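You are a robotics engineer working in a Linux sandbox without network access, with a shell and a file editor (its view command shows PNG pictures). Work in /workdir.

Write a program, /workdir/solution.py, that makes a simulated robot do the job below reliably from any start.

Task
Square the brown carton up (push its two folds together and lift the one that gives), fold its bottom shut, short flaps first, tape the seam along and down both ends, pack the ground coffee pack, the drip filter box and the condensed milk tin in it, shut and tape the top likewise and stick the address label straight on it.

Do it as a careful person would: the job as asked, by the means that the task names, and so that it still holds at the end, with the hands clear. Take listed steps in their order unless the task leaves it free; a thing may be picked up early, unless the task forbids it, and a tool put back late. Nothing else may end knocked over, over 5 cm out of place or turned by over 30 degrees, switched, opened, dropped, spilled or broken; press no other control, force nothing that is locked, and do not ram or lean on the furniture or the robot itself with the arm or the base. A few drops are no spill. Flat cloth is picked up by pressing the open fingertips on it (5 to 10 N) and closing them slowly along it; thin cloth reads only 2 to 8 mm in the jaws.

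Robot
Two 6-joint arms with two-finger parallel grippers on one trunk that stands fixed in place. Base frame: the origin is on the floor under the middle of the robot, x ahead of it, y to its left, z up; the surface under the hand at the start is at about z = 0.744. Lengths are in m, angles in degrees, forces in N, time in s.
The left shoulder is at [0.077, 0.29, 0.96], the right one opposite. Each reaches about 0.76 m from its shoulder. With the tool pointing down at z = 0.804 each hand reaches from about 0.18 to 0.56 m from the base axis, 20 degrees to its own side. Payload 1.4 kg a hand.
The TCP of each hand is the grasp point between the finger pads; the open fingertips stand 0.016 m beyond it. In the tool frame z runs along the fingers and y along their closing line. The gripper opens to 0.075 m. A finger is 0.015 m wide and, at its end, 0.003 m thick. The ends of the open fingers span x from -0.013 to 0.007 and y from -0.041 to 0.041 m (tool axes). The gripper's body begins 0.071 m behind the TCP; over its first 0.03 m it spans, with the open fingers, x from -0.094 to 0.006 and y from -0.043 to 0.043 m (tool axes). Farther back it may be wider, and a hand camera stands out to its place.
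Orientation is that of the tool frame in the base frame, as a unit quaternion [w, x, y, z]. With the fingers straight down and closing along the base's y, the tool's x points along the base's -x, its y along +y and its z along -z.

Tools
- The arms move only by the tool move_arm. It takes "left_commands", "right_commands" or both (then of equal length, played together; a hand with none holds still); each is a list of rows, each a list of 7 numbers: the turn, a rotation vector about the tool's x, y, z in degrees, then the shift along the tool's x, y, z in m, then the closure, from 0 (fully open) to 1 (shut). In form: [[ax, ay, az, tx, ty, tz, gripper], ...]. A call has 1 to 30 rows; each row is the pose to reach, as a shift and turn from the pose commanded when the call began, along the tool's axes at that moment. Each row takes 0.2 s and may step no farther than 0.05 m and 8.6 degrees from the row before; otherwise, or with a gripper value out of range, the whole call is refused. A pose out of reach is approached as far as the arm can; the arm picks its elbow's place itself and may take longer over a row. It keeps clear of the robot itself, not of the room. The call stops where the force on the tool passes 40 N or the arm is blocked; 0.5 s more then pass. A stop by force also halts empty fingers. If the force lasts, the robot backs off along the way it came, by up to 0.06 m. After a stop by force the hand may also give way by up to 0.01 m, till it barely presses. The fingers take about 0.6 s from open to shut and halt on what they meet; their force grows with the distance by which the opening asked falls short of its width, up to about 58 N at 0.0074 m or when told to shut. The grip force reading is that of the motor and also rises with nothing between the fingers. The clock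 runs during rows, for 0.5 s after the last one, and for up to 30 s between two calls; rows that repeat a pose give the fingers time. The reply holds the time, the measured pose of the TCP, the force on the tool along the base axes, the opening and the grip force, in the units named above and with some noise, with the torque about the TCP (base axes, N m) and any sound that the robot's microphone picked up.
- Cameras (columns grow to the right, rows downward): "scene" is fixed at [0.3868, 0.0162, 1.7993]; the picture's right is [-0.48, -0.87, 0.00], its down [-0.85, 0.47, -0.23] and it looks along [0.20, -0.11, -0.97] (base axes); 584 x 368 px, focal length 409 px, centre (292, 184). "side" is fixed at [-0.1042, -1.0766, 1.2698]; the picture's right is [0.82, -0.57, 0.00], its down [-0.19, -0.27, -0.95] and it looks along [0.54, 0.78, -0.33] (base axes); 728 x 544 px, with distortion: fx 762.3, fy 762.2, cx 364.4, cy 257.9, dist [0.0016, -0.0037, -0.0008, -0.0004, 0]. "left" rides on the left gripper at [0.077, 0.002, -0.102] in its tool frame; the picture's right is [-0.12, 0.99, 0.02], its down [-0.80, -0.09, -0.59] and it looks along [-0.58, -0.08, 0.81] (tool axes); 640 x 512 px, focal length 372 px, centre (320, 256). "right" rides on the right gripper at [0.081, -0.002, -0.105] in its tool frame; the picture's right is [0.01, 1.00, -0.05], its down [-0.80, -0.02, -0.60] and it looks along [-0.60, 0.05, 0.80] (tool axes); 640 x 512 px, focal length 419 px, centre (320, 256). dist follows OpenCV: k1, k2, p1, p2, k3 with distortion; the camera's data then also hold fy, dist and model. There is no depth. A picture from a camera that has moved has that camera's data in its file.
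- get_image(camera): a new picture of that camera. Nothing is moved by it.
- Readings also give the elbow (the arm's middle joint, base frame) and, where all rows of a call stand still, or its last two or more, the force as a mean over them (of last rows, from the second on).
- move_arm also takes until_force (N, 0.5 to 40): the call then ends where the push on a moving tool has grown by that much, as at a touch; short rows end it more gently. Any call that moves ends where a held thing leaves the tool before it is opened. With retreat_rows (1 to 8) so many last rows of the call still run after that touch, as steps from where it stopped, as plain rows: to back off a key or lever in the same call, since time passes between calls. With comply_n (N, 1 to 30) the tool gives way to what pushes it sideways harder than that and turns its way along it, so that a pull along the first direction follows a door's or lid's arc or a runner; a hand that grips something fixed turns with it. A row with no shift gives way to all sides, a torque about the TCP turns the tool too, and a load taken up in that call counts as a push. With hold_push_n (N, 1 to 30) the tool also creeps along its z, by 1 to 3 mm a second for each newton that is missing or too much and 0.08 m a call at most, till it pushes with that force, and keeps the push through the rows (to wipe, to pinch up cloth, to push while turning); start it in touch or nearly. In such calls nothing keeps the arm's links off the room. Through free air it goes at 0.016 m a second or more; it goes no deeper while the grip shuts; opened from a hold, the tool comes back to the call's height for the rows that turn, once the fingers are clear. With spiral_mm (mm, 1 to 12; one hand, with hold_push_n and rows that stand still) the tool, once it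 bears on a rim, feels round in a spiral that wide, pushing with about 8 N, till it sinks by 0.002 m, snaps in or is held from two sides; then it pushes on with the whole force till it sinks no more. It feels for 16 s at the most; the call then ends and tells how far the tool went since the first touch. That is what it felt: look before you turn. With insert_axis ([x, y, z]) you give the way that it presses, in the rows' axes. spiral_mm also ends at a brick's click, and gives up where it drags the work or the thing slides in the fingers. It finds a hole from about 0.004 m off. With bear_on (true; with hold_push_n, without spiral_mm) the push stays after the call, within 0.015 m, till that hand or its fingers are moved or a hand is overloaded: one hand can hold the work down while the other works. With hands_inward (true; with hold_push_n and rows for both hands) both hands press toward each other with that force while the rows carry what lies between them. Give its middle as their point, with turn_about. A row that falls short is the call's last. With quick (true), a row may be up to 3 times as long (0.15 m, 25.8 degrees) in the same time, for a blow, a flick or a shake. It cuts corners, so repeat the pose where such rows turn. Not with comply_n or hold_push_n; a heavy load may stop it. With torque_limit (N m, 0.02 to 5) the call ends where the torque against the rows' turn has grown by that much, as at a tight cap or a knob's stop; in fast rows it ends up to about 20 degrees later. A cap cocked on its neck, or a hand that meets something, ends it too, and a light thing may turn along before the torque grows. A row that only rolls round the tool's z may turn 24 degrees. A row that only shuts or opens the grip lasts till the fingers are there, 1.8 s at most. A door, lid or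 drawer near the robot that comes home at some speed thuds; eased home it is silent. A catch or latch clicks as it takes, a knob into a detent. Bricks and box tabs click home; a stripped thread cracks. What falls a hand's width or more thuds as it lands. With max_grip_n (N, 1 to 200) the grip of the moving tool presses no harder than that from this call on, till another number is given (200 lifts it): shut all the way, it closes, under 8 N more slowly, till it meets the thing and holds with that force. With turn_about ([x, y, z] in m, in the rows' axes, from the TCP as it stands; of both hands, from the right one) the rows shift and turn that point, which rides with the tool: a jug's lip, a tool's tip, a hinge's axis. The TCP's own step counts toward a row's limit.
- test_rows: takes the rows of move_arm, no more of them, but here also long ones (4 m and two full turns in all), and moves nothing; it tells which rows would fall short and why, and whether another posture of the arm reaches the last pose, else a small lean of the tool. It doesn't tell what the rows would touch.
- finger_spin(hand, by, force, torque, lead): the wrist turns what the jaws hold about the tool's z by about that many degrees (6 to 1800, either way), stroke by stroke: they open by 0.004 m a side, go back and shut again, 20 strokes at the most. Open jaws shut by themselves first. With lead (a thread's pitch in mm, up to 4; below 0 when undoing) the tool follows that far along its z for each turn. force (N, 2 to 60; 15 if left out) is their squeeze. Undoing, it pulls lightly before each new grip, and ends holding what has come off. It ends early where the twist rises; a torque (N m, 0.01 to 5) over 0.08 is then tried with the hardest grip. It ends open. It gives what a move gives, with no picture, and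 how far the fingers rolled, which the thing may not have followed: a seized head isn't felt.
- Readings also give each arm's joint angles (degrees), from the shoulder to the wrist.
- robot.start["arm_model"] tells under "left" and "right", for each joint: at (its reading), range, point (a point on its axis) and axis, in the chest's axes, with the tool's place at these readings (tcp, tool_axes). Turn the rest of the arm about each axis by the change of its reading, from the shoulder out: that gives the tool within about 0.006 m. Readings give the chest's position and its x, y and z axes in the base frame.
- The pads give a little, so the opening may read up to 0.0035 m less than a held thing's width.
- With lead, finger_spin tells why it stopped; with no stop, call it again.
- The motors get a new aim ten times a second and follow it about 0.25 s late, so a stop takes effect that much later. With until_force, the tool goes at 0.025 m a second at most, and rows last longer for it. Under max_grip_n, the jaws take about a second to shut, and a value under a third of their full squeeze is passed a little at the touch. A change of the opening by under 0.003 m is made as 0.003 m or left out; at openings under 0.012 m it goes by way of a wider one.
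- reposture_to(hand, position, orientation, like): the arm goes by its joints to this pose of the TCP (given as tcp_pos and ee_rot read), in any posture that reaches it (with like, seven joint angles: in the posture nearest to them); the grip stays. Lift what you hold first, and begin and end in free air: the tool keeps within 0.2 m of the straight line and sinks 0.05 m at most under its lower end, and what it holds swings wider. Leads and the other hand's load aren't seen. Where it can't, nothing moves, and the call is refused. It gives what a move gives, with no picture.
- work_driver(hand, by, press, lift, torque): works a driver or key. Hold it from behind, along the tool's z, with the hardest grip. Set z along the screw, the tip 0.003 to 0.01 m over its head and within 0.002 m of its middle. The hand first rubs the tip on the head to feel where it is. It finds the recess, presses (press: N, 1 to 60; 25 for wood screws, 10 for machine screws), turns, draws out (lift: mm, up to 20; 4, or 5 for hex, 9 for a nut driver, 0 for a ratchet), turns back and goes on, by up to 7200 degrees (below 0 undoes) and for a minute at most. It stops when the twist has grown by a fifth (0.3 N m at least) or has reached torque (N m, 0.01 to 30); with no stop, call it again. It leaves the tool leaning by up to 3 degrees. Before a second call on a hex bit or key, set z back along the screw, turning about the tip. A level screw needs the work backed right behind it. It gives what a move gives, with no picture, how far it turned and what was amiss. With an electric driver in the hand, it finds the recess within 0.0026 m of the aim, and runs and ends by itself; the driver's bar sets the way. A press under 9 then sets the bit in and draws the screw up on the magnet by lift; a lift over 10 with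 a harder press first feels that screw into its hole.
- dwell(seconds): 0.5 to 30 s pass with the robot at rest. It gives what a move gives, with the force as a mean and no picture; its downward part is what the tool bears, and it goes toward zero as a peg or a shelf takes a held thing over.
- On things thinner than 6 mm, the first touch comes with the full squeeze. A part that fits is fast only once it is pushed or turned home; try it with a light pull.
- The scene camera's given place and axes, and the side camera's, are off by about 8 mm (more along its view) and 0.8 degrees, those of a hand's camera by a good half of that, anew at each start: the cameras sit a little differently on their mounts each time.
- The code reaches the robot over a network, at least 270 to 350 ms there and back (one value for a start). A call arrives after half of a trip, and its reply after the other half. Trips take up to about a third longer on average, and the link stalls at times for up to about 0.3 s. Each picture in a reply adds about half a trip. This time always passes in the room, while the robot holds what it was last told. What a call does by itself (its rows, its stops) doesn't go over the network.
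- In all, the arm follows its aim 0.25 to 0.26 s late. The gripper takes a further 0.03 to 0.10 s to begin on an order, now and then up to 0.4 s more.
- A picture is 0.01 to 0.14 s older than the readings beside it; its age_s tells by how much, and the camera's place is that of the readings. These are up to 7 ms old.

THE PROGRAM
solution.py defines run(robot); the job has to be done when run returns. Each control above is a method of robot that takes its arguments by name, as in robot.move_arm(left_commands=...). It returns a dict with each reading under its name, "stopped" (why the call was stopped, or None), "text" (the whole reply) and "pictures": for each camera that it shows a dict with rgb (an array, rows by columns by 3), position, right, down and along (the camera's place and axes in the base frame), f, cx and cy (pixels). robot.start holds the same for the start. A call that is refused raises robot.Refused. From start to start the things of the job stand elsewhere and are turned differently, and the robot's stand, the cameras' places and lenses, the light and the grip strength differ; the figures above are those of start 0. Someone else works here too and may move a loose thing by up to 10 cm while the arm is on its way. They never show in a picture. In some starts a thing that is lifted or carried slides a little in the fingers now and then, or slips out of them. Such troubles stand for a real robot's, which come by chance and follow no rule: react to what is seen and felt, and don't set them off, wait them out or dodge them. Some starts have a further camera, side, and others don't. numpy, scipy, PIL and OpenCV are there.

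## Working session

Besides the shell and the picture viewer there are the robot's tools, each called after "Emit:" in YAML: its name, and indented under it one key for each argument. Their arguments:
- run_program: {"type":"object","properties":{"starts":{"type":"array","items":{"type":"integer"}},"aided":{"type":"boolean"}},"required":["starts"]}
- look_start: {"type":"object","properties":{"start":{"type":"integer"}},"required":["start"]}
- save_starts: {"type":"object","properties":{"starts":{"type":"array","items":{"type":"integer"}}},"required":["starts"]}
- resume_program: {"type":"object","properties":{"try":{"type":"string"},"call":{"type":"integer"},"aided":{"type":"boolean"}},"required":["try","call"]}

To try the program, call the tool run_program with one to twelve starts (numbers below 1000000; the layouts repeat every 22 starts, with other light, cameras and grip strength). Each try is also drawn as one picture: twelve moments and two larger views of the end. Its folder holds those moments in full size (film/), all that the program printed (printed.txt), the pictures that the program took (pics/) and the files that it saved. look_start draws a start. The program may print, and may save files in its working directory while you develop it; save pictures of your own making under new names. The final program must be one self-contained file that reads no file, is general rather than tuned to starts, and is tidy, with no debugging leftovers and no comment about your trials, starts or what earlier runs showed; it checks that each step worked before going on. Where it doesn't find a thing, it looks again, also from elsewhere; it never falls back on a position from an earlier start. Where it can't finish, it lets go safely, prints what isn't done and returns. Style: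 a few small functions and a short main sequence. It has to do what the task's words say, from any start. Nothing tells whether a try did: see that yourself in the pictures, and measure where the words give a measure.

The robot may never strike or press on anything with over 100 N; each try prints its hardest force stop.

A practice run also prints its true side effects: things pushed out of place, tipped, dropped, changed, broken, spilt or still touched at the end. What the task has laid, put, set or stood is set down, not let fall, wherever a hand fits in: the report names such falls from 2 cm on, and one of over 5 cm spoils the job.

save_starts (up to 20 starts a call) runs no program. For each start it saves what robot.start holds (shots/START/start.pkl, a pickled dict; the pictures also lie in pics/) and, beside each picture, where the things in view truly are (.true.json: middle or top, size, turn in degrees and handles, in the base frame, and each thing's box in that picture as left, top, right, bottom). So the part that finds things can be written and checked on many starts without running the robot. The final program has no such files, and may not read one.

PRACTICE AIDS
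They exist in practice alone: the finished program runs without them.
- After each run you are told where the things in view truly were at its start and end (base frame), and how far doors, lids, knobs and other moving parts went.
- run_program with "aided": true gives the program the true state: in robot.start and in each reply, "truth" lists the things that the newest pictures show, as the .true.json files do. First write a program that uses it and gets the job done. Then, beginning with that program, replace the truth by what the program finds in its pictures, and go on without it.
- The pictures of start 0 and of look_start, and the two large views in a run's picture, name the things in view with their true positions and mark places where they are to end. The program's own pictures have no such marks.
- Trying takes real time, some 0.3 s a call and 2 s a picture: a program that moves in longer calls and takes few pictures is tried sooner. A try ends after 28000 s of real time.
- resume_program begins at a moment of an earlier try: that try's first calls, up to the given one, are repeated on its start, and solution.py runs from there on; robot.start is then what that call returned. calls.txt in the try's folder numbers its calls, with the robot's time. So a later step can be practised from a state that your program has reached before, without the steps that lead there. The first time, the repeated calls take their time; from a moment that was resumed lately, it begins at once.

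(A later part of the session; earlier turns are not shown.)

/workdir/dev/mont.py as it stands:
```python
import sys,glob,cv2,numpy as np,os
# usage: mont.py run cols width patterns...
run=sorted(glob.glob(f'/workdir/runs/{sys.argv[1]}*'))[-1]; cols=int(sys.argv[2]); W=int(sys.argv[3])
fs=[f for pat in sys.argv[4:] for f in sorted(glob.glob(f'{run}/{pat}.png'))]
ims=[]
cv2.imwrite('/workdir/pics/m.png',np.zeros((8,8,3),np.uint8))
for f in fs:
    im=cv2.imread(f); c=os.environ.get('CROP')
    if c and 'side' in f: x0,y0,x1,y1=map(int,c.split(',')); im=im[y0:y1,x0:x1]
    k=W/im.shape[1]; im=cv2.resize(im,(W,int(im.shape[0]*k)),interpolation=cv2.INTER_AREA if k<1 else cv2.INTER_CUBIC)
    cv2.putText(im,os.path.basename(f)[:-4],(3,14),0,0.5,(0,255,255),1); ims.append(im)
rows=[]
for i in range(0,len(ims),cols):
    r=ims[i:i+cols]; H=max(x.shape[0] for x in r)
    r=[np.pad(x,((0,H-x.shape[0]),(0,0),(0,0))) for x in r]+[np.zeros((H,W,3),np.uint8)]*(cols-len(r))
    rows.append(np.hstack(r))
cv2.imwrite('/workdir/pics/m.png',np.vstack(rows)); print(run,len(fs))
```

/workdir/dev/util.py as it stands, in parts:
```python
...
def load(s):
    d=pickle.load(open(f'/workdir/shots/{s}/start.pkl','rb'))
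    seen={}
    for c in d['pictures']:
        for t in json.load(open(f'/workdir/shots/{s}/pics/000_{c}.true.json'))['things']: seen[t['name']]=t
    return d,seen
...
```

```bash
cd /workdir; cat dev/exp.py dev/harness.py dev/b.sh dev/show.sh dev/dry.py; cat solution.py
```

```text
from sol import *
def grip(beta,u=-0.2,w=0,f=1): b=np.radians(beta); return Pose([u,0.032,w],axes([np.sin(b),0,-np.cos(b)],-f*X))
def gun(P,d,l): l=np.radians(l); u=-np.cos(l)*Z-np.sin(l)*d; v=-d*np.cos(l)+Z*np.sin(l); return Pose(P,np.stack([u,v,np.cross(u,v)],1))

HALF=np.array([0.1118,0.0505,0.0768]); FLAP=0.076
def resting(c,K,bottom=0.127):
    corners=box_corners((0,),(-bottom,0.127),(-HALF[2],HALF[2]))
    return K+(c.table-K(corners)[:,2].min())*Z
def clasp(arm,angle,lam=40,back=0.01):
    n=arm.sign*X; d=turn(-angle*X)@Y; l=np.radians(lam)
    return placing([-0.008,0,TIP],HALF[0]*n-back*d,axes(-n*np.cos(l)+d*np.sin(l),n))
def carry(c,K0,K1,bottom=0.127,F=7,log=print):
    path=[resting(c,K0.toward(K1,s),bottom)+min(s,1-s,0.1)*0.12*Z for s in np.linspace(0,1,11)]
    m,angle=max((min(a.margin(*[K@clasp(a,an) for K in path[::2]]) for a in c.arms),an) for an in range(-180,180,5))
    log('carry',m,angle)
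    at=lambda a,K,out=0:K@Pose(out*a.sign*X)@clasp(a,angle)
    move({a:[OPEN,*a.swing(a.solve(at(a,path[0],0.035)+0.1*Z))] for a in c.arms})
    move({a:[at(a,path[0],0.03),at(a,path[0],0.015)] for a in c.arms},speed=0.1)
    press=lambda a,K:a.pressing(at(a,K),-F*a.sign*K.R[:,0])
    move({a:[at(a,path[0]),press(a,path[0])] for a in c.arms},speed=0.03)
    move({a:[press(a,K) for K in path[1:]] for a in c.arms},speed=0.08,spin=20)
    move({a:[at(a,path[-1]),at(a,path[-1],0.03)] for a in c.arms},speed=0.04)
    move({a:[at(a,path[-1],0.04)+0.05*Z] for a in c.arms})
def tube_truth(p):
    T=p.T; f=np.array(T['brown carton']['centre']); b=np.array(T['brown carton back wall']['centre'])
    return (f+b)/2
def pinch(al,bend,f,x=0,depth=0.025):
    hinge=Pose([x,-0.0505,0.075],turn(bend*X))   # bend>0: inward ; f=+1 camera toward +x
    return hinge@Pose([0,-0.076+depth,0],axes(turn(-al*Z)@Y,f*X))

from scipy.spatial import ConvexHull
from functools import lru_cache
@lru_cache(None)
def hand_faces(gap): return [ConvexHull(s).equations for s in hand_solids(Pose(),gap)]
def clearance(arm,pose,gap,points,fingers=True):
    local=pose.inverse()(points)
    d=[(local@f[:,:3].T+f[:,3]).max(1).min() for f in hand_faces(gap)[0 if fingers else 2:]]
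    _,places,dirs=arm.chain(arm.joints(pose)); places[5]-=0.075*arm.sign*dirs[4]
    for a,b in zip(places[2:],places[3:]):
        t=np.clip((points-a)@(b-a)/((b-a)@(b-a)),0,1)
        d.append(np.linalg.norm(points-a-t[:,None]*(b-a),axis=1).min()-0.038)
    return min(d)
def panel(pose,w,h,step=0.012):
    u,v=np.meshgrid(np.linspace(-w/2,w/2,int(w/step)+2),np.linspace(0,h,int(abs(h)/step)+2))
    return pose(np.c_[u.ravel(),0*u.ravel(),v.ravel()])
# hinge frames in the box frame B (origin middle of opening at long hinge height): y inward, z up
HINGE={'front':level(0,-0.075,0,0),'right':level(0.11,0,-0.0035,90),'back':level(0,0.075,0,180),'left':level(-0.11,0,-0.0035,-90)}
def flap(B,name,a): return B@HINGE[name]@Pose(R=turn(-a*X))
def box_points(B,**angles):
    P=[panel(B@h,0.22 if k in('front','back') else 0.15,-0.17) for k,h in HINGE.items()]
    return np.concatenate(P+[panel(flap(B,k,a),0.216 if k in('front','back') else 0.144,0.076) for k,a in angles.items()])
def hand_points(arm,pose,gap):
    out=[]
    _,places,dirs=arm.chain(arm.joints(pose)); places[5]-=0.075*arm.sign*dirs[4]
    ball=0.038*np.array([unit(v) for v in box_corners(*[(-1,0,1)]*3) if v.any()])
    for a,b in zip(places[2:],places[3:]): out+=[x+ball for x in np.linspace(a,b,5)]
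    for s in hand_solids(pose,gap): out+=[s[:,None]*t+s[None]*(1-t) for t in (0.25,0.5)]
    return np.concatenate([o.reshape(-1,3) for o in out])
"""dev only: logging proxy, checkpoints"""
import pickle,glob,os,sys,time,numpy as np,cv2
np.set_printoptions(precision=3,suppress=True,linewidth=200)
def I(v): return ','.join(str(int(round(x))) for x in v)
LOG=[None]
def log(*a):
    with open('log.txt','a') as f: print(*a,file=f)
class Proxy:
    def __init__(s,robot):
        s.r=robot; s.start=robot.start; s.Refused=robot.Refused; s.n=0; s.T={}; s.cell=None; s.tag='p'; s.gauge=None; s.seen={}
        s.upd(robot.start)
    def upd(s,r):
        for t in r.get('truth',[]): s.T[t['name']]=t; s.seen[t['name']]=s.n
    def __getattr__(s,name):
        if name.startswith('__'): raise AttributeError(name)
        def f(**kw):
            s.save(s.n); s.n+=1; r=getattr(s.r,name)(**kw); s.upd(r)
            if name=='get_image':
                c=kw['camera']; p=r['pictures'][c]; fn=f'{s.n:03d}_{s.tag}_{c}'
                cv2.imwrite(fn+'.png',p['rgb'][...,::-1])
                pickle.dump(dict({k:v for k,v in p.items() if k!='rgb'},T=dict(s.T),cell=s.dump()),open(fn+'.pkl','wb'))
            else:
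                L=[]
                for a in (s.cell.arms if s.cell else []):
                    h=a.side
                    if h+'_tcp_pos' in r:
                        a.note(r); e=''
                        if h+'_commands' in kw:
                            row=kw[h+'_commands'][-1]; from sol import turn,turn_of
                            e=f"d={I((a.reading.p-a.command(row[3:6]))*1000)}/{np.linalg.norm(turn_of((a.command.R@turn(row[:3])).T@a.reading.R)):.0f}"
                            if not r['stopped']:
                                with open('stiff.txt','a') as fh: print(a.sign,*a.joints(a.command@type(a.command)(row[3:6],turn(row[:3]))),*a.joints(a.reading),*a.force,*r.get(h+'_torque',[0,0,0]),file=fh)
                        if e or name!='move_arm' or np.linalg.norm(a.force)>7: L.append(f"{h[0]} {I(a.pose.p*1000)} {e} F={I(a.force)} g={a.gap*1000:.0f}")
                extra=[l for l in r['text'].split('\n') if l and not l.startswith(('time_s','left_','right_','chest','left joints allow','right joints allow','stops so far'))]
                log(f"#{s.n}",' | '.join(L),*[x[:90] for x in extra])
            return r
        return f
    def dump(s):
        c=s.cell
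        if c is None: return None
        for o in (c,*c.arms): o.robot=None
        b=pickle.dumps(c)
        for o in (c,*c.arms): o.robot=s
        return b
    def save(s,name):
        os.makedirs('st',exist_ok=True); pickle.dump(dict(cell=s.dump(),n=s.n,T=s.T,gauge=s.gauge),open(f'st/state_{name}.pkl','wb'))
    def mark(s,name): s.save(name); s.save(s.n); log('MARK',name,s.n)
    def snap(s,tag,*cams):
        s.tag=tag
        for c in cams or ('side',):
            try: s.get_image(camera=c)
            except s.Refused: pass
        s.tag='p'; log('  ',tag,s.carton())
    def carton(s):
        T=s.T; c=T.get('brown carton')
        if c is None: return ''
        return f"[{I(np.array(c['centre'])*1000)} yaw {c['yaw']:.0f} tilt {c['tilt']}{'' if s.seen['brown carton']==s.n else ' old'}] "+' '.join(''.join(w[0] for w in k.split()[2:])+f"={t['now']:.0f}" for k,t in sorted(T.items()) if 'now' in t and abs(t['now'])>1 and s.seen.get(k)==s.n and 'back wall' not in k and not('right wall' in k and s.seen.get('brown carton left wall')==s.n))
def begin(robot,state=None):
    import sol
    p=Proxy(robot)
    if state:
        run,name=state; d=pickle.load(open(sorted(glob.glob(f'/workdir/runs/{run}*/**/state_{name}.pkl',recursive=True))[-1],'rb'))
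        p.cell=pickle.loads(d['cell']); p.n=d['n']; p.T={**d['T'],**p.T}; p.gauge=d['gauge']; p.seen={k:0 for k in p.T}
        for o in (p.cell,*p.cell.arms): o.robot=p
    else: p.cell=sol.Cell(p)
    return p,p.cell
def loadpic(f):
    import sol
    d=pickle.load(open(f,'rb')); d['rgb']=cv2.imread(f[:-4]+'.png')[...,::-1]; cell=pickle.loads(d['cell']); cam=f[:-4].split('_')[-1]
    class R:
        def get_image(s,camera): return {'pictures':{camera:d}}
    for o in (cell,*cell.arms): o.robot=R()
    return (sol.Picture(d) if cam=='side' else cell.look({'left':cell.left,'right':cell.right}.get(cam))),cell,d['T']
def flat_pose(p,c):
    import sol; from util import flat_truth
    t=p.T['brown carton']; return sol.level(*t['centre'][:2],c.table,t['yaw'])
def hold(p,arm,pose,force=(0,0,0),n=1):
    pass
#!/bin/bash
# build dev/sol.py from src; with stdin text -> experiment solution.py
cd /workdir; cat src/*.py > dev/sol.py
if [ "$1" = x ]; then { echo "import sys; sys.path.insert(0,'/workdir/dev')"; echo "for m in ('sol','harness','exp'): sys.modules.pop(m,None)"; echo "from sol import *"; echo "from harness import *"; cat; } > solution.py; fi
#!/bin/bash
# show.sh cols width pats : log + montage of the newest run
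cd /workdir; r=$(ls runs | tail -1); echo $r; cat runs/$r/log.txt; [ -n "$1" ] && python3 dev/mont.py $r "$@" >/dev/null
"""runs solution.py against an ideal arm; reports reach problems"""
import sys,os,runpy,numpy as np
os.makedirs('/tmp/dry',exist_ok=True); os.chdir('/tmp/dry'); open('log.txt','w')
g=runpy.run_path('/workdir/solution.py'); import harness,sol
from sol import *
P=[]; ob=harness.begin
def begin(r,state=None):
    p,c=ob(r,state); P.append(p); p.dry=True; return p,c
g['run'].__globals__['begin']=begin
class Fake:
    start={}
    class Refused(Exception): pass
    def get_image(s,camera): raise s.Refused()
    def dwell(s,**k): return s.move_arm()
    def move_arm(s,**kw):
        r=dict(stopped=None,text='')
        for a in P[0].cell.arms:
            rows=kw.get(a.side+'_commands')
            if rows:
                Q=np.array([a.joints(a.command@Pose(x[3:6],turn(x[:3]))) for x in rows]); m=np.minimum(Q-JOINT_LOW,JOINT_HIGH-Q)
                if m.min()<0.5: print('LIMIT call',P[0].n,a.side,'rows',np.where(m.min(1)<.5)[0][[0,-1]],'of',len(rows),'joint',np.where(m.min(0)<.5)[0])
                low=min(np.concatenate(hand_solids(a.true_pose(q),0.075*(1-x[6]))[2:])[:,2].min() for q,x in zip(Q,rows))-P[0].cell.table
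                if low<0.005: print('LOW call',P[0].n,a.side,round(low,3))
            t=a.command@Pose(rows[-1][3:6],turn(rows[-1][:3])) if rows else a.command
            x=Rotation.from_matrix(t.R).as_quat()
            r.update({a.side+'_tcp_pos':t.p,a.side+'_ee_rot':[x[3],*x[:3]],a.side+'_wrist_force':[0,0,0],a.side+'_finger_gap':0.075*(1-rows[-1][6]) if rows else a.gap})
        return r
g['run'](Fake()); print('dry ok',P[0].n)
import sys; sys.path.insert(0,'/workdir/dev')
for m in ('sol','harness','exp'): sys.modules.pop(m,None)
from sol import *
from harness import *
from exp import *
def run(robot):
    p,c=begin(robot,('033','held')); L,R=c.arms
    B=level(0.335,-0.094,c.table+0.179,-54)@Pose([0,0.076,0]); ex,ey=B.R[:,0],B.R[:,1]; tip=[-.003,0,TIP]
    pts=np.r_[box_points(B,front=0,back=0,left=0),hand_points(L,L.pose,0)]
    Rm=axes(-Z-0.45*ex+0.25*ey,ex)
    def at(a,r=0.06): return placing(tip,flap(B,'right',a)([np.interp(a,[40,85],[-0.04,0.012]),-0.004,r]),Rm)
    log([(a,round(R.margin(at(a))),round(1000*clearance(R,at(a),0,pts))) for a in (-30,0,45,90,120,135,150)])
    R.fly(at(-30)+0.03*ex,SHUT,at(-30)); now=-30
    for top in (15,45,90,30,110,30,130,30,150,30):
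        if not R.go(*[at(a) for a in np.linspace(now,top,8)],speed=0.05): break
        p.snap('a'); now=top
    p.dwell(seconds=10); p.snap('b')
    p.mark('end')
```

```bash
cd /workdir; cat src/c_pictures.py src/d_calibrate.py src/e_cell.py
```

```text
# ---------------------------------------------------------------- pictures

class Picture:
    """A picture with its camera: `told` is the pose in its data, `pose` the corrected one."""

    def __init__(self, data):
        self.rgb = cv2.GaussianBlur(np.float32(data["rgb"]), (0, 0), 0.8) + 4
        R = Rotation.from_matrix(np.stack([data["right"], data["down"], data["along"]], 1)).as_matrix()
        self.told = self.pose = Pose(data["position"], R)
        self.f, self.centre = data["f"], np.array([data["cx"], data["cy"]]) - 0.5
        self.hidden = np.zeros(self.rgb.shape[:2], np.uint8)

    def project(self, points, pose=None):
        seen = (pose or self.pose).inverse()(points)
        return seen[..., :2] / np.maximum(seen[..., 2:], 0.02) * self.f + self.centre

    def rays(self, pixels):
        """Directions, in the camera's axes, through these pixels."""
        flat = (np.asarray(pixels) - self.centre) / self.f
        return np.concatenate([flat, np.ones_like(flat[..., :1])], -1)

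    def sample(self, image, points):
        """The image's values where it shows a grid of points; nan outside the picture."""
        pixels = np.float32(self.project(points))
        return cv2.remap(np.float32(image), pixels[..., 0], pixels[..., 1], cv2.INTER_LINEAR, borderValue=[np.nan] * 3)

    def cover(self, solids, grow=0):
        """Mask of what convex solids, each given by its corners, cover in the picture."""
        mask = np.zeros(self.rgb.shape[:2], np.uint8)
        for corners in solids:
            if self.pose.inverse()(corners)[:, 2].max() > 0.02:
                cv2.fillConvexPoly(mask, cv2.convexHull(np.int32(self.project(corners).round())), 1)
        return cv2.dilate(mask, np.ones((2 * grow + 1,) * 2))

    def tints(self):
        """Warmth (red over blue) and greenness of each pixel, against the grey of the room."""
        red, green, blue = np.log(self.rgb).transpose(2, 0, 1)
        warm, lime = red - blue, green - (red + blue) / 2
        grey = warm < np.percentile(warm, 10) + 0.25
        return warm - np.median(warm[grey]), lime - np.median(lime[grey])

    def cardness(self):
        """High on brown card, low on grey; nan on strong colours and behind the arms."""
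        warm, lime = self.tints()
        vivid = np.uint8((warm > 0.95) | (lime > 0.2) | (lime < -0.12))
        vivid = cv2.dilate(cv2.morphologyEx(vivid, cv2.MORPH_OPEN, np.ones((5, 5))), np.ones((7, 7)))
        return np.where(vivid | self.hidden, np.nan, self.rgb[..., 0] * (1 - np.exp(-warm)))


def find_edges(picture, image, points, along, outward, reach):
    """Pixels within `reach` of a model's edge points where the image falls most steeply outward."""
    at = picture.project(points)
    tangent = picture.project(points + 1e-3 * along) - at
    normal = np.c_[tangent[:, 1], -tangent[:, 0]] / np.linalg.norm(tangent, axis=1)[:, None]
    normal *= np.sign((normal * (picture.project(points + 1e-3 * outward) - at)).sum(1))[:, None]
    steps = np.arange(-reach, reach + 0.1, 0.5)
    lines = at[:, None] + normal[:, None] * steps[:, None]
    values = ndimage.map_coordinates(image, [lines[..., 1], lines[..., 0]], order=1, cval=np.nan)
    fall = np.nan_to_num(values[:, :-2] - values[:, 2:])
    best = np.clip(fall.argmax(1), 1, fall.shape[1] - 2)
    before, peak, after = (fall[np.arange(len(at)), best + k] for k in (-1, 0, 1))
    found = (peak > 3) & (before > 0) & (after > 0) & (peak >= np.maximum(before, after))
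    offset = steps[best + 1] + 0.25 * (before - after) / np.minimum(before - 2 * peak + after, -1e-6)
    return found, (at + normal * offset[:, None])[found], normal[found]


def box_corners(x, y, z):
    return np.array([(a, b, c) for a in x for b in y for c in z], float)


def hand_solids(pose, gap):
    """The fingers, body and camera of a hand as convex solids."""
    half = gap / 2
    finger = np.r_[box_corners((-0.013, 0.007), (half, half + 0.004), (TIP,)),
                   box_corners((-0.075, 0.007), (half, half + 0.032), (-0.071,))]
    return [pose(part) for part in (finger, finger * [1, -1, 1],
                                    box_corners((-0.094, 0.007), (-0.05 - half, 0.05 + half), (-0.071, -0.1)),
                                    box_corners((-0.08, -0.008), (-0.036, 0.036), (-0.1, -0.2)),
                                    box_corners((0.0, 0.105), (-0.016, 0.016), (-0.098, -0.135)))]


def arm_solids(arm):
    _, places, directions = arm.chain(arm.joints(arm.pose))
    places[5] -= 0.075 * arm.sign * directions[4]  # the wrist's motor stands out
    cube = box_corners(*[(-0.04, 0.04)] * 3)
    return hand_solids(arm.pose, arm.gap) + [np.r_[a + cube, b + cube] for a, b in zip(places[1:], places[2:])]


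def ground_grid(z, step=0.003):
    """Points of the level plane at height z over the whole workplace."""
    x, y = np.meshgrid(np.arange(0.0, 0.95, step), np.arange(-0.8, 0.55, step), indexing="ij")
    return np.stack([x, y, np.full_like(x, z)], -1)


# ---------------------------------------------------------------- calibration on the flat carton

FLAT_MIDDLE = np.array([0.0755, 0, 0.0127])


def flat_outline():
    """Points on the flat carton's upper edges, the ways along and out of them; the slots come last.

    The frame lies on the table under the middle of the lower long wall, x toward the fold that lifts.
    """
    edges = [((-0.111, -0.045), (-0.111, 0.045), -X, 8), ((0.262, -0.048), (0.262, 0.048), X, 8)]
    for s in (1, -1):
        edges += [((-0.107, s * 0.1232), (0.037, s * 0.1232), s * Y, 14),
                  ((0.043, s * 0.1267), (0.258, s * 0.1267), s * Y, 20),
                  ((-0.1071, s * 0.05), (-0.1071, s * 0.123), -X, 8), ((0.2581, s * 0.053), (0.2581, s * 0.126), X, 8)]
    edges += [((x, s * 0.056), (x, s * 0.123), out, 6) for s in (1, -1) for x, out in ((0.0374, X), (0.0429, -X))]
    flat = np.concatenate([np.linspace(a, b, count + 2)[1:-1] for a, b, _, count in edges])
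    outward = np.concatenate([[out] * count for _, _, out, count in edges])
    return np.c_[flat, np.interp(flat[:, 0], [-0.11, 0.04], [0.0075, 0.0127])], np.cross(outward, Z), outward


def match_flat(picture, carton, reaches, leeway):
    """Fits the camera's pose to the flat carton; returns the matched points, pixels and normals."""
    points, along, outward = flat_outline()
    image, start, x = picture.cardness(), picture.pose, np.zeros(6)
    for reach in reaches:
        use = slice(None if reach * np.linalg.norm(start.p - carton.p) / picture.f < 0.004 else -24)
        found, pixels, normals = find_edges(picture, image, carton(points[use]), along[use] @ carton.R.T,
                                            outward[use] @ carton.R.T, reach)
        model = points[use][found]

        def misfit(x):
            return np.r_[((picture.project(carton(model), start.nudged(x)) - pixels) * normals).sum(1),
                         x / np.repeat(leeway, 3) * reach / 6]

        fit = least_squares(misfit, x, loss="cauchy", f_scale=reach / 5, max_nfev=20)
        x, picture.pose = fit.x, start.nudged(fit.x)
    good = np.abs(fit.fun[:-6]) < 1.2
    return model[good], pixels[good], normals[good]


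def find_flat(picture, table):
    """Rough pose of the flat carton in the scene picture."""
    step = 0.003
    grid = ground_grid(table + FLAT_MIDDLE[2], step)
    warm, lime = picture.tints()
    card = np.where(picture.hidden, 0, np.where((np.abs(warm - 0.58) < 0.25) & (np.abs(lime - 0.03) < 0.11), 1, -1))
    card = np.nan_to_num(picture.sample(card, grid))
    u, v = np.mgrid[-85:86, -85:86] * step
    best = (-np.inf,)
    for yaw in range(-180, 0, 4):
        along, across = np.abs(np.stack([u, v], -1) @ turn(yaw * Z)[:2, :2]).transpose(2, 0, 1)
        beyond = np.maximum(along - 0.183, across - 0.125)
        kernel = np.float32(beyond < 0) - ((beyond >= 0) & (beyond < 0.02))
        score = cv2.filter2D(card, -1, kernel / np.abs(kernel).sum(), borderType=cv2.BORDER_CONSTANT)
        best = max(best, (score.max(), yaw, *grid.reshape(-1, 3)[score.argmax(), :2]))
    if best[0] < 0.35:
        raise Failed("the flat carton was not found")

    def slot_darkness(pose):
        x, y = np.meshgrid(np.arange(0.022, 0.058, 0.002), np.r_[-0.11:-0.06:0.005, 0.06:0.11:0.005])
        shade = picture.sample(np.where(picture.hidden, np.nan, picture.rgb[..., 0]),
                               pose(np.stack([x, y, 0 * x + FLAT_MIDDLE[2]], -1)))
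        return np.nansum(np.median(shade, 1) - shade.min(1))

    _, yaw, x, y = best
    return max((level(x, y, table, yaw + half) @ Pose(-FLAT_MIDDLE * X) for half in (0, 180)), key=slot_darkness)


def carton_seen(picture, guess, reaches, leeway):
    """Pose of the flat carton as this picture's camera has it, and the matches behind it."""
    camera = picture.pose
    matches = match_flat(picture, guess, reaches, leeway)
    seen, picture.pose = camera @ picture.pose.inverse() @ guess, camera
    middle = seen(FLAT_MIDDLE)
    return level(*middle, heading(seen.R[:, 0])) @ Pose(-FLAT_MIDDLE), matches


def viewpoints(arm, carton, count):
    """Joint angles, as unlike as can be, from which the hand camera sees the flat carton."""
    random, middle, found = np.random.default_rng(0), carton(FLAT_MIDDLE), []
    for _ in range(4000):
        R = turn(random.uniform(-100, 100) * Z) @ turn(random.uniform(-55, 35) * Y) @ turn(random.uniform(-40, 40) * X) @ DOWN
        pose = Pose(middle - R @ (unit([-0.55, 0, 0.83]) * random.uniform(0.33, 0.42) + arm.mount.p), R)
        q, parts = arm.joints(pose), pose([[0, 0, 0], [0.1, 0, -0.12], [-0.09, 0, -0.08], [-0.045, 0, -0.2]])
        if (min((q - JOINT_LOW).min(), (JOINT_HIGH - q).min()) > 12 and 30 < q[4] < 150 and q[2] > 55
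                and parts[:, 2].min() > middle[2] + 0.14 and parts[:, 0].min() > 0.2 and parts[:, 1].max() < 0.28
                and ((parts - middle)[:, :2] @ unit(middle[:2])).max() < 0.08):
            found.append(q)
    found = np.array(found)
    chosen = [found[np.abs(found - found.mean(0)).sum(1).argmin()]]
    while len(chosen) < count:
        apart = np.linalg.norm((found[:, None] - np.array(chosen)) * [1, 1, 1, 1, 1, 0.6], axis=2).min(1)
        chosen.append(found[apart.argmax()])
    return sorted(chosen, key=lambda q: q[5])


FINGER_ENDS = np.array([[0.0055, -0.0392, TIP], [0.0055, 0.0392, TIP]])


def find_fingertips(arm, pictures):
    """Pixels of the open fingers' ends: the one place that never shows card."""
    card = np.max([picture.rgb[..., 0] - picture.rgb[..., 2] for picture in pictures], 0)
    tips = []
    for end, root in zip(*(pictures[0].project(FINGER_ENDS + shift, arm.mount) for shift in (0 * Z, -0.01 * Z))):
        patch = cv2.resize(cv2.getRectSubPix(card, (91, 91), tuple(end)), None, fx=4, fy=4)
        low, high = np.percentile(patch, [3, 70])
        labels, _ = ndimage.label(patch < (low + high) / 2)
        finger = np.argwhere(labels == np.bincount(labels[labels > 0]).argmax())[:, ::-1]
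        forward = finger @ unit(end - root)
        tips.append(end + (finger[forward > forward.max() - 8].mean(0) + 0.5) / 4 - 45.5)
    return np.array(tips)


def fit_errors(arms, views, tips, scene, carton):
    """Fits both arms' errors, the scene camera's and the carton's pose to all matched pictures."""
    spread = np.array([1.2, 1.2, 1.2, 4, 3, 3, 0.2, 0.6, 25, 25, 25, 3, 3, 8, 0.5, 0.5, 0.5])
    usual = np.eye(17)[7]

    def off(picture, camera, placed, model, pixels, normals):
        return 0.25 * ((picture.project(placed(model), camera) - pixels) * normals).sum(1)

    def misfit(x):
        placed = carton.nudged(np.r_[x[:3], 0, 0, x[3]])
        parts = [off(scene[0], scene[0].told.nudged(x[4:10]), placed, *scene[1]) * 4,
                 x[4:10] / [5, 5, 12, 0.6, 0.6, 0.6]]
        for arm, error in zip(arms, x[10:].reshape(2, -1)):
            arm.error = error
            parts += [off(picture, arm.camera_pose(picture), placed, *matches) for picture, matches in views[arm]]
            parts += [(error - usual) / spread, (arm.true_pose(arm.home).p - arm.chain(arm.home)[0].p) / 0.008,
                      2 * (views[arm][0][0].project(FINGER_ENDS, arm.mount.nudged(error[11:])) - tips[arm]).ravel()]
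        return np.concatenate(parts)

    fit = least_squares(misfit, np.zeros(44), x_scale="jac", max_nfev=6)
    fit = least_squares(misfit, fit.x, x_scale="jac", loss="soft_l1", max_nfev=12)
    if np.median(np.abs(misfit(fit.x))) > 0.6:
        raise Failed("the cameras and arms could not be matched up")
    return carton.nudged(np.r_[fit.x[:3], 0, 0, fit.x[3]]), fit.x[4:10]


# ---------------------------------------------------------------- the workplace

PARK = {"left": np.array([2, -35, 100, 80, 90, 0.0]), "right": np.array([-20, -35, 100, 80, 90, 0.0])}


class Cell:
    """The robot and what it knows of its workplace."""

    def __init__(self, robot):
        self.robot = robot
        self.arms = self.left, self.right = Arm(robot, "left"), Arm(robot, "right")
        self.scene_error = np.zeros(6)
        self.table = 0.74
        self.carton = None

    def park(self, *arms):
        move({arm: arm.swing(PARK[arm.side]) for arm in arms or self.arms})

    def look(self, arm=None):
        """A picture from an arm's camera, or else from the scene camera, with the arms masked."""
        if arm:
            picture = arm.look()
            solids = arm_solids(arm)[:3] + arm_solids(self.left if arm is self.right else self.right)
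        else:
            picture = Picture(self.robot.get_image(camera="scene")["pictures"]["scene"])
            picture.pose = picture.told.nudged(self.scene_error)
            solids = arm_solids(self.left) + arm_solids(self.right)
        picture.hidden = picture.cover(solids, 3)
        return picture


def calibrate(cell):
    """Finds the flat carton and, with it as a target, the errors of the arms and cameras."""
    cell.park()
    scene = cell.look()
    carton = find_flat(scene, cell.table)
    scene_matches = match_flat(scene, carton, (6, 4, 3), (15, 1))
    views, tips = {}, {}
    for arm in cell.arms:
        pictures = []
        for q in viewpoints(arm, carton, 9):
            arm.go(*arm.swing(q), OPEN, OPEN)
            pictures.append(cell.look(arm))
        cell.park(arm)
        tips[arm] = find_fingertips(arm, pictures)
        for picture in pictures:
            picture.hidden = cv2.dilate(picture.hidden, np.ones((31, 31)))
        matched = [(picture, match_flat(picture, carton, (70, 45, 25, 12, 6, 4, 3), (20, 4))) for picture in pictures]
        views[arm] = [view for view in matched if len(view[1][0]) > 45]
        if len(views[arm]) < 4:
            raise Failed("the hand cameras did not make out the carton")
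    cell.carton, cell.scene_error = fit_errors(cell.arms, views, tips, (scene, scene_matches), carton)
    cell.table = cell.carton.p[2]
```

```bash
cd /workdir; ls runs/035_start3 | head -50; CROP=130,40,620,450 dev/show.sh 2 600 '*b_side.png' ; cat runs/019_start3/solution.py runs/020_start3/solution.py
```

```text
117_a_side.pkl
117_a_side.png
119_a_side.pkl
119_a_side.png
121_a_side.pkl
121_a_side.png
123_a_side.pkl
123_a_side.png
125_a_side.pkl
125_a_side.png
127_a_side.pkl
127_a_side.png
129_a_side.pkl
129_a_side.png
131_a_side.pkl
131_a_side.png
133_a_side.pkl
133_a_side.png
135_a_side.pkl
135_a_side.png
137_b_side.pkl
137_b_side.png
calls.txt
film
film.png
log.txt
pics
printed.txt
solution.py
st
stiff.txt
035_start3
[(-30, -5, 19), (0, 0, 17), (45, 8, 9), (90, 13, 16), (120, 12, 9), (135, 11, 6), (150, 9, -2)]
#115 r 445,-201,979 d=-3,-1,-4/1 F=4,0,0 g=0
#116 r 429,-167,990 d=4,-5,-2/2 F=7,-1,0 g=0
   a [335,-94,875 yaw -54 tilt 90] ftf=1 lw=91 rbf=13
#118 r 430,-143,983 d=17,-7,5/5 F=3,-5,4 g=0
   a [334,-93,875 yaw -54 tilt 90] ftf=1 lw=98 rbf=22
#120 r 469,-105,951 d=32,-13,13/9 F=5,-11,11 g=0
   a [335,-86,875 yaw -54 tilt 90] fbf=-2 ftf=-1 lw=98 rbf=32
#122 r 421,-152,987 d=6,-2,0/2 F=-2,-1,-2 g=0
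   a [330,-90,875 yaw -55 tilt 90] lw=97 rbf=20
#124 l 307,-40,972  F=-5,5,3 g=3 | r 479,-103,936 d=39,-9,19/11 F=6,-10,18 g=0
   a [334,-84,875 yaw -54 tilt 90] btf=3 fbf=-3 ftf=-3 lw=98 rbf=36
#126 r 419,-153,987 d=3,-3,-1/1 F=-3,0,0 g=0
   a [328,-89,875 yaw -55 tilt 90] lw=95 rbf=21
#128 r 443,-95,903 d=-2,6,5/2 F=0,1,4 g=0
   a [335,-86,875 yaw -54 tilt 90] btf=1 lw=87 rbf=122
#130 r 418,-150,985 d=2,0,-2/1 F=-1,0,-2 g=0
   a [335,-89,876 yaw -54 tilt 90] lw=88 rbf=66
#132 r 449,-105,888 d=-5,8,4/2 F=-2,2,5 g=0
   a [335,-91,876 yaw -55 tilt 90] lw=86 rbf=135
#134 r 418,-149,985 d=2,1,-3/1 F=1,0,-2 g=0
   a [336,-92,876 yaw -55 tilt 90] lw=87 rbf=74
#136 l 309,-47,973  F=0,0,0 g=3 | r 417,-150,985  F=-1,0,-2 g=0
   b [336,-92,876 yaw -55 tilt 90] lw=87 rbf=74
MARK end 137
import sys; sys.path.insert(0,'/workdir/dev')
for m in ('sol','harness','exp'): sys.modules.pop(m,None)
from sol import *
from harness import *
from exp import *
def run(robot):
    p,c=begin(robot,('014','clear')); C=flat_pose(p,c); L,R=c.arms
    G0=level(0.5,-0.448,c.table+0.029,-31)@Pose([0.141,-0.05,0]); H=grip(25,-0.2,-0.004); P=G0@H
    R.go(R.aim+0.05*Z); R.fly(P+0.1*Z); R.go(P+0.03*Z); R.go(P,speed=0.05); R.settle(P); R.go(SHUT,SHUT)
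    H=G0.inverse()@R.pose
    R.go(P+0.15*Z,speed=0.1); p.snap('a','right')
    d=turn(100*Z)@X; S=C([0.2,0.03,0.0127+0.0125])
    V=Pose([0.42,0.12,0.9],axes([0.35,-1,-0.55],-X)); L.fly(V)
    R.fly(gun(S+0.06*Z,d,30)@H,gun(S+0.04*Z,d,30)@H); p.snap('b','left','right','side'); log(p.T.get('red tape gun'))
    for z in (0.025,0.01,-0.005):
        R.go(gun(S+z*Z,d,30)@H,speed=0.03); log(I(((R.pose@H.inverse()).p-S)*1000))
    p.snap('c','left','side'); p.mark('down')
    for s in (0.03,0.08):
        R.go(gun(S+z*Z+s*d,d,30)@H,speed=0.03); log(I(((R.pose@H.inverse()).p-S)*1000),p.carton())
    p.snap('d','left','right','side')
    R.go(R.aim+0.06*Z,speed=0.03); p.snap('e','left','right','side'); p.mark('end')
import sys; sys.path.insert(0,'/workdir/dev')
for m in ('sol','harness','exp'): sys.modules.pop(m,None)
from sol import *
from harness import *
from exp import *
def run(robot):
    p,c=begin(robot,('019',70)); C=flat_pose(p,c); L,R=c.arms
    G0=level(0.5,-0.448,c.table+0.029,-31)@Pose([0.141,-0.05,0]); H=G0.inverse()@R.pose
    G1=level(0.46,-0.45,c.table+0.029,-90)@Pose([0.141,-0.05,0])
    R.go(R.aim+0.05*Z,G1@H+0.05*Z,speed=0.1); R.go(G1@H,speed=0.04); R.go(OPEN,OPEN,R.aim+0.1*Z)
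    H=grip(20,-0.2,-0.004,-1); P=G1@H
    R.fly(P+0.1*Z,P+0.03*Z); R.go(P,speed=0.05); R.go(SHUT,SHUT); H=G1.inverse()@R.pose; H.p[1]=0.032; c.H=H
    R.go(P+0.15*Z,speed=0.1); p.snap('a','right')
    d=turn(110*Z)@X; S=C([0.2,0.08,0.0127+0.0125])
    R.fly(gun(S+0.15*Z,d,30)@H,gun(S+0.05*Z,d,30)@H); p.snap('b','right','side'); log(p.T.get('red tape gun'))
    for z in (0.025,0.01,-0.005):
        R.go(gun(S+z*Z,d,30)@H,speed=0.03); log(I(((R.pose@H.inverse()).p-S)*1000))
    p.snap('c','side'); p.mark('down')
    for s in (0.03,0.08):
        R.go(gun(S+z*Z+s*d,d,30)@H,speed=0.03); log(I(((R.pose@H.inverse()).p-S)*1000),p.carton())
    p.snap('d','side')
    R.go(R.aim+0.06*Z,speed=0.03); p.snap('e','side'); p.mark('end')Traceback (most recent call last):
  File "/workdir/dev/mont.py", line 17, in <module>
    cv2.imwrite('/workdir/pics/m.png',np.vstack(rows)); print(run,len(fs))
                                      ~~~~~~~~~^^^^^^
    return _nx.concatenate(arrs, 0, dtype=dtype, casting=casting)
           ~~~~~~~~~~~~~~~^^^^^^^^^^^^^^^^^^^^^^^^^^^^^^^^^^^^^^^
ValueError: need at least one array to concatenate
```

View /workdir/start0/pics/000_scene.png

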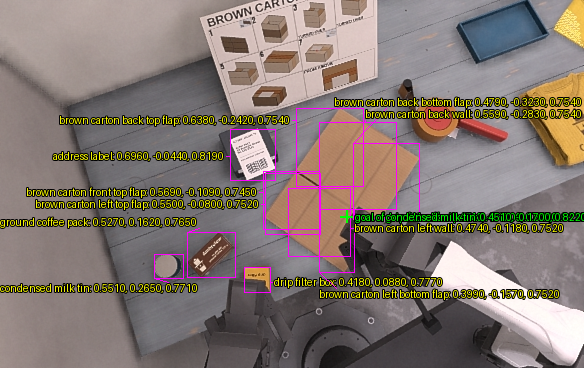

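```bash
cd /workdir; cat dev/mont.py; ls pics | head -80; cat start0/pics/000_scene.true.json 2>/dev/null | head -5; python3 - <<'E'
import json
for t in json.load(open('shots/3/pics/000_scene.true.json')) if True else []:
    print(t)
E
```

```text
import sys,glob,cv2,numpy as np,os
# usage: mont.py run cols width patterns...
run=sorted(glob.glob(f'/workdir/runs/{sys.argv[1]}*'))[-1]; cols=int(sys.argv[2]); W=int(sys.argv[3])
fs=[f for pat in sys.argv[4:] for f in sorted(glob.glob(f'{run}/{pat}.png'))]
ims=[]
cv2.imwrite('/workdir/pics/m.png',np.zeros((8,8,3),np.uint8))
for f in fs:
    im=cv2.imread(f); c=os.environ.get('CROP')
    if c and 'side' in f: x0,y0,x1,y1=map(int,c.split(',')); im=im[y0:y1,x0:x1]
    k=W/im.shape[1]; im=cv2.resize(im,(W,int(im.shape[0]*k)),interpolation=cv2.INTER_AREA if k<1 else cv2.INTER_CUBIC)
    cv2.putText(im,os.path.basename(f)[:-4],(3,14),0,0.5,(0,255,255),1); ims.append(im)
rows=[]
for i in range(0,len(ims),cols):
    r=ims[i:i+cols]; H=max(x.shape[0] for x in r)
    r=[np.pad(x,((0,H-x.shape[0]),(0,0),(0,0))) for x in r]+[np.zeros((H,W,3),np.uint8)]*(cols-len(r))
    rows.append(np.hstack(r))
cv2.imwrite('/workdir/pics/m.png',np.vstack(rows)); print(run,len(fs))
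all_ortho.png
all_scene.png
all_side.png
m.png
time_s
things
```

View /workdir/runs/035_start3/137_b_side.png

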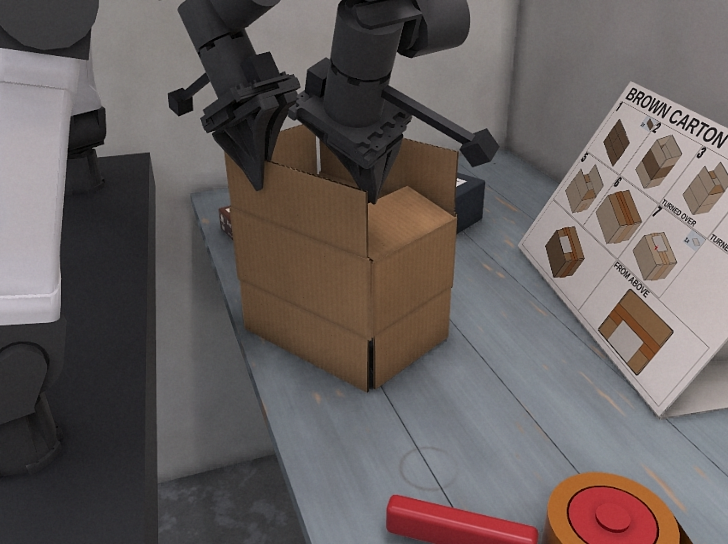

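```bash
cd /workdir; python3 - <<'E'
import json
for t in json.load(open('shots/3/pics/000_scene.true.json'))['things']:
    print(json.dumps(t)[:420])
E
```

```text
{"name": "brown carton", "centre": [0.365, -0.091, 0.751], "size": [0.22, 0.101, 0.004], "yaw": -83.0, "tilt": 0, "foot_top_z": [0.749, 0.752]}
{"name": "ground coffee pack", "centre": [0.311, 0.262, 0.77], "size": [0.12, 0.059, 0.041], "yaw": -73.0, "tilt": 0, "foot_top_z": [0.749, 0.79]}
{"name": "brown carton inside", "top": [0.32, -0.096, 0.827], "size": [0.208, 0.138], "yaw": -83.0}
{"name": "drip filter box", "centre": [0.309, 0.133, 0.784], "size": [0.056, 0.056, 0.07], "yaw": -24.0, "tilt": 0, "foot_top_z": [0.749, 0.819], "box": [314, 124, 335, 150]}
{"name": "condensed milk tin", "centre": [0.382, 0.287, 0.777], "size": [0.056, 0.056, 0.057], "yaw": -39.0, "tilt": 0, "foot_top_z": [0.749, 0.805], "box": [370, 128, 393, 152]}
{"name": "address label", "centre": [0.615, 0.224, 0.824], "size": [0.076, 0.114, 0.0], "yaw": -56.0, "tilt": 0, "foot_top_z": [0.823, 0.825], "box": [378, 195, 428, 241]}
{"name": "brown carton left bottom flap", "centre": [0.276, -0.066, 0.757], "handles": [[0.249, -0.094, 0.758]], "moves": "turns", "axis": [0.12, -0.99, 0.03], "pivot": [0.314, -0.062, 0.757], "now": 0.0, "shut_open": [90.0, 0.0], "box": [233, 138, 286, 178]}
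{"name": "brown carton front bottom flap", "centre": [0.276, -0.102, 0.751], "handles": [[0.243, -0.07, 0.751]], "moves": "turns", "axis": [-0.12, 0.99, 0.0], "pivot": [0.314, -0.097, 0.751], "now": 0.0, "shut_open": [90.0, 0.0], "box": [231, 143, 257, 177]}
{"name": "brown carton left wall", "centre": [0.36, -0.056, 0.757], "moves": "turns", "axis": [-0.99, -0.12, 0.0], "pivot": [0.369, -0.131, 0.758], "now": 2.0, "shut_open": [90.0, 0.0], "box": [244, 155, 303, 205]}
{"name": "brown carton left top flap", "centre": [0.445, -0.046, 0.757], "handles": [[0.474, -0.042, 0.757]], "moves": "turns", "axis": [-0.12, 0.99, -0.03], "pivot": [0.407, -0.05, 0.757], "now": 0.0, "shut_open": [90.0, 0.0], "box": [260, 181, 315, 227]}
{"name": "brown carton back bottom flap", "centre": [0.295, -0.251, 0.76], "handles": [[0.269, -0.29, 0.76]], "moves": "turns", "axis": [0.12, -0.99, 0.0], "pivot": [0.333, -0.246, 0.76], "now": 0.0, "shut_open": [90.0, 0.0], "box": [167, 157, 242, 213]}
{"name": "brown carton front top flap", "centre": [0.453, -0.08, 0.751], "handles": [[0.482, -0.077, 0.751]], "moves": "turns", "axis": [0.12, -0.99, 0.0], "pivot": [0.415, -0.085, 0.751], "now": 0.0, "shut_open": [90.0, 0.0], "box": [252, 203, 315, 241]}
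{"name": "brown carton back wall", "centre": [0.383, -0.24, 0.76], "moves": "turns", "axis": [-0.99, -0.12, 0.0], "pivot": [0.396, -0.349, 0.758], "now": 178.0, "shut_open": [90.0, 0.0], "box": [177, 177, 260, 245]}
{"name": "brown carton right bottom flap", "centre": [0.303, -0.285, 0.753], "handles": [[0.27, -0.265, 0.752]], "moves": "turns", "axis": [-0.12, 0.99, -0.03], "pivot": [0.341, -0.28, 0.753], "now": -0.0, "shut_open": [90.0, 0.0]}
{"name": "brown carton right wall", "centre": [0.387, -0.275, 0.753], "moves": "turns", "axis": [-0.99, -0.12, 0.0], "pivot": [0.378, -0.2, 0.752], "now": 2.0, "shut_open": [90.0, 0.0]}
{"name": "brown carton back top flap", "centre": [0.471, -0.229, 0.76], "handles": [[0.501, -0.225, 0.76]], "moves": "turns", "axis": [-0.12, 0.99, 0.0], "pivot": [0.433, -0.234, 0.76], "now": 0.0, "shut_open": [90.0, 0.0], "box": [194, 207, 271, 268]}
```

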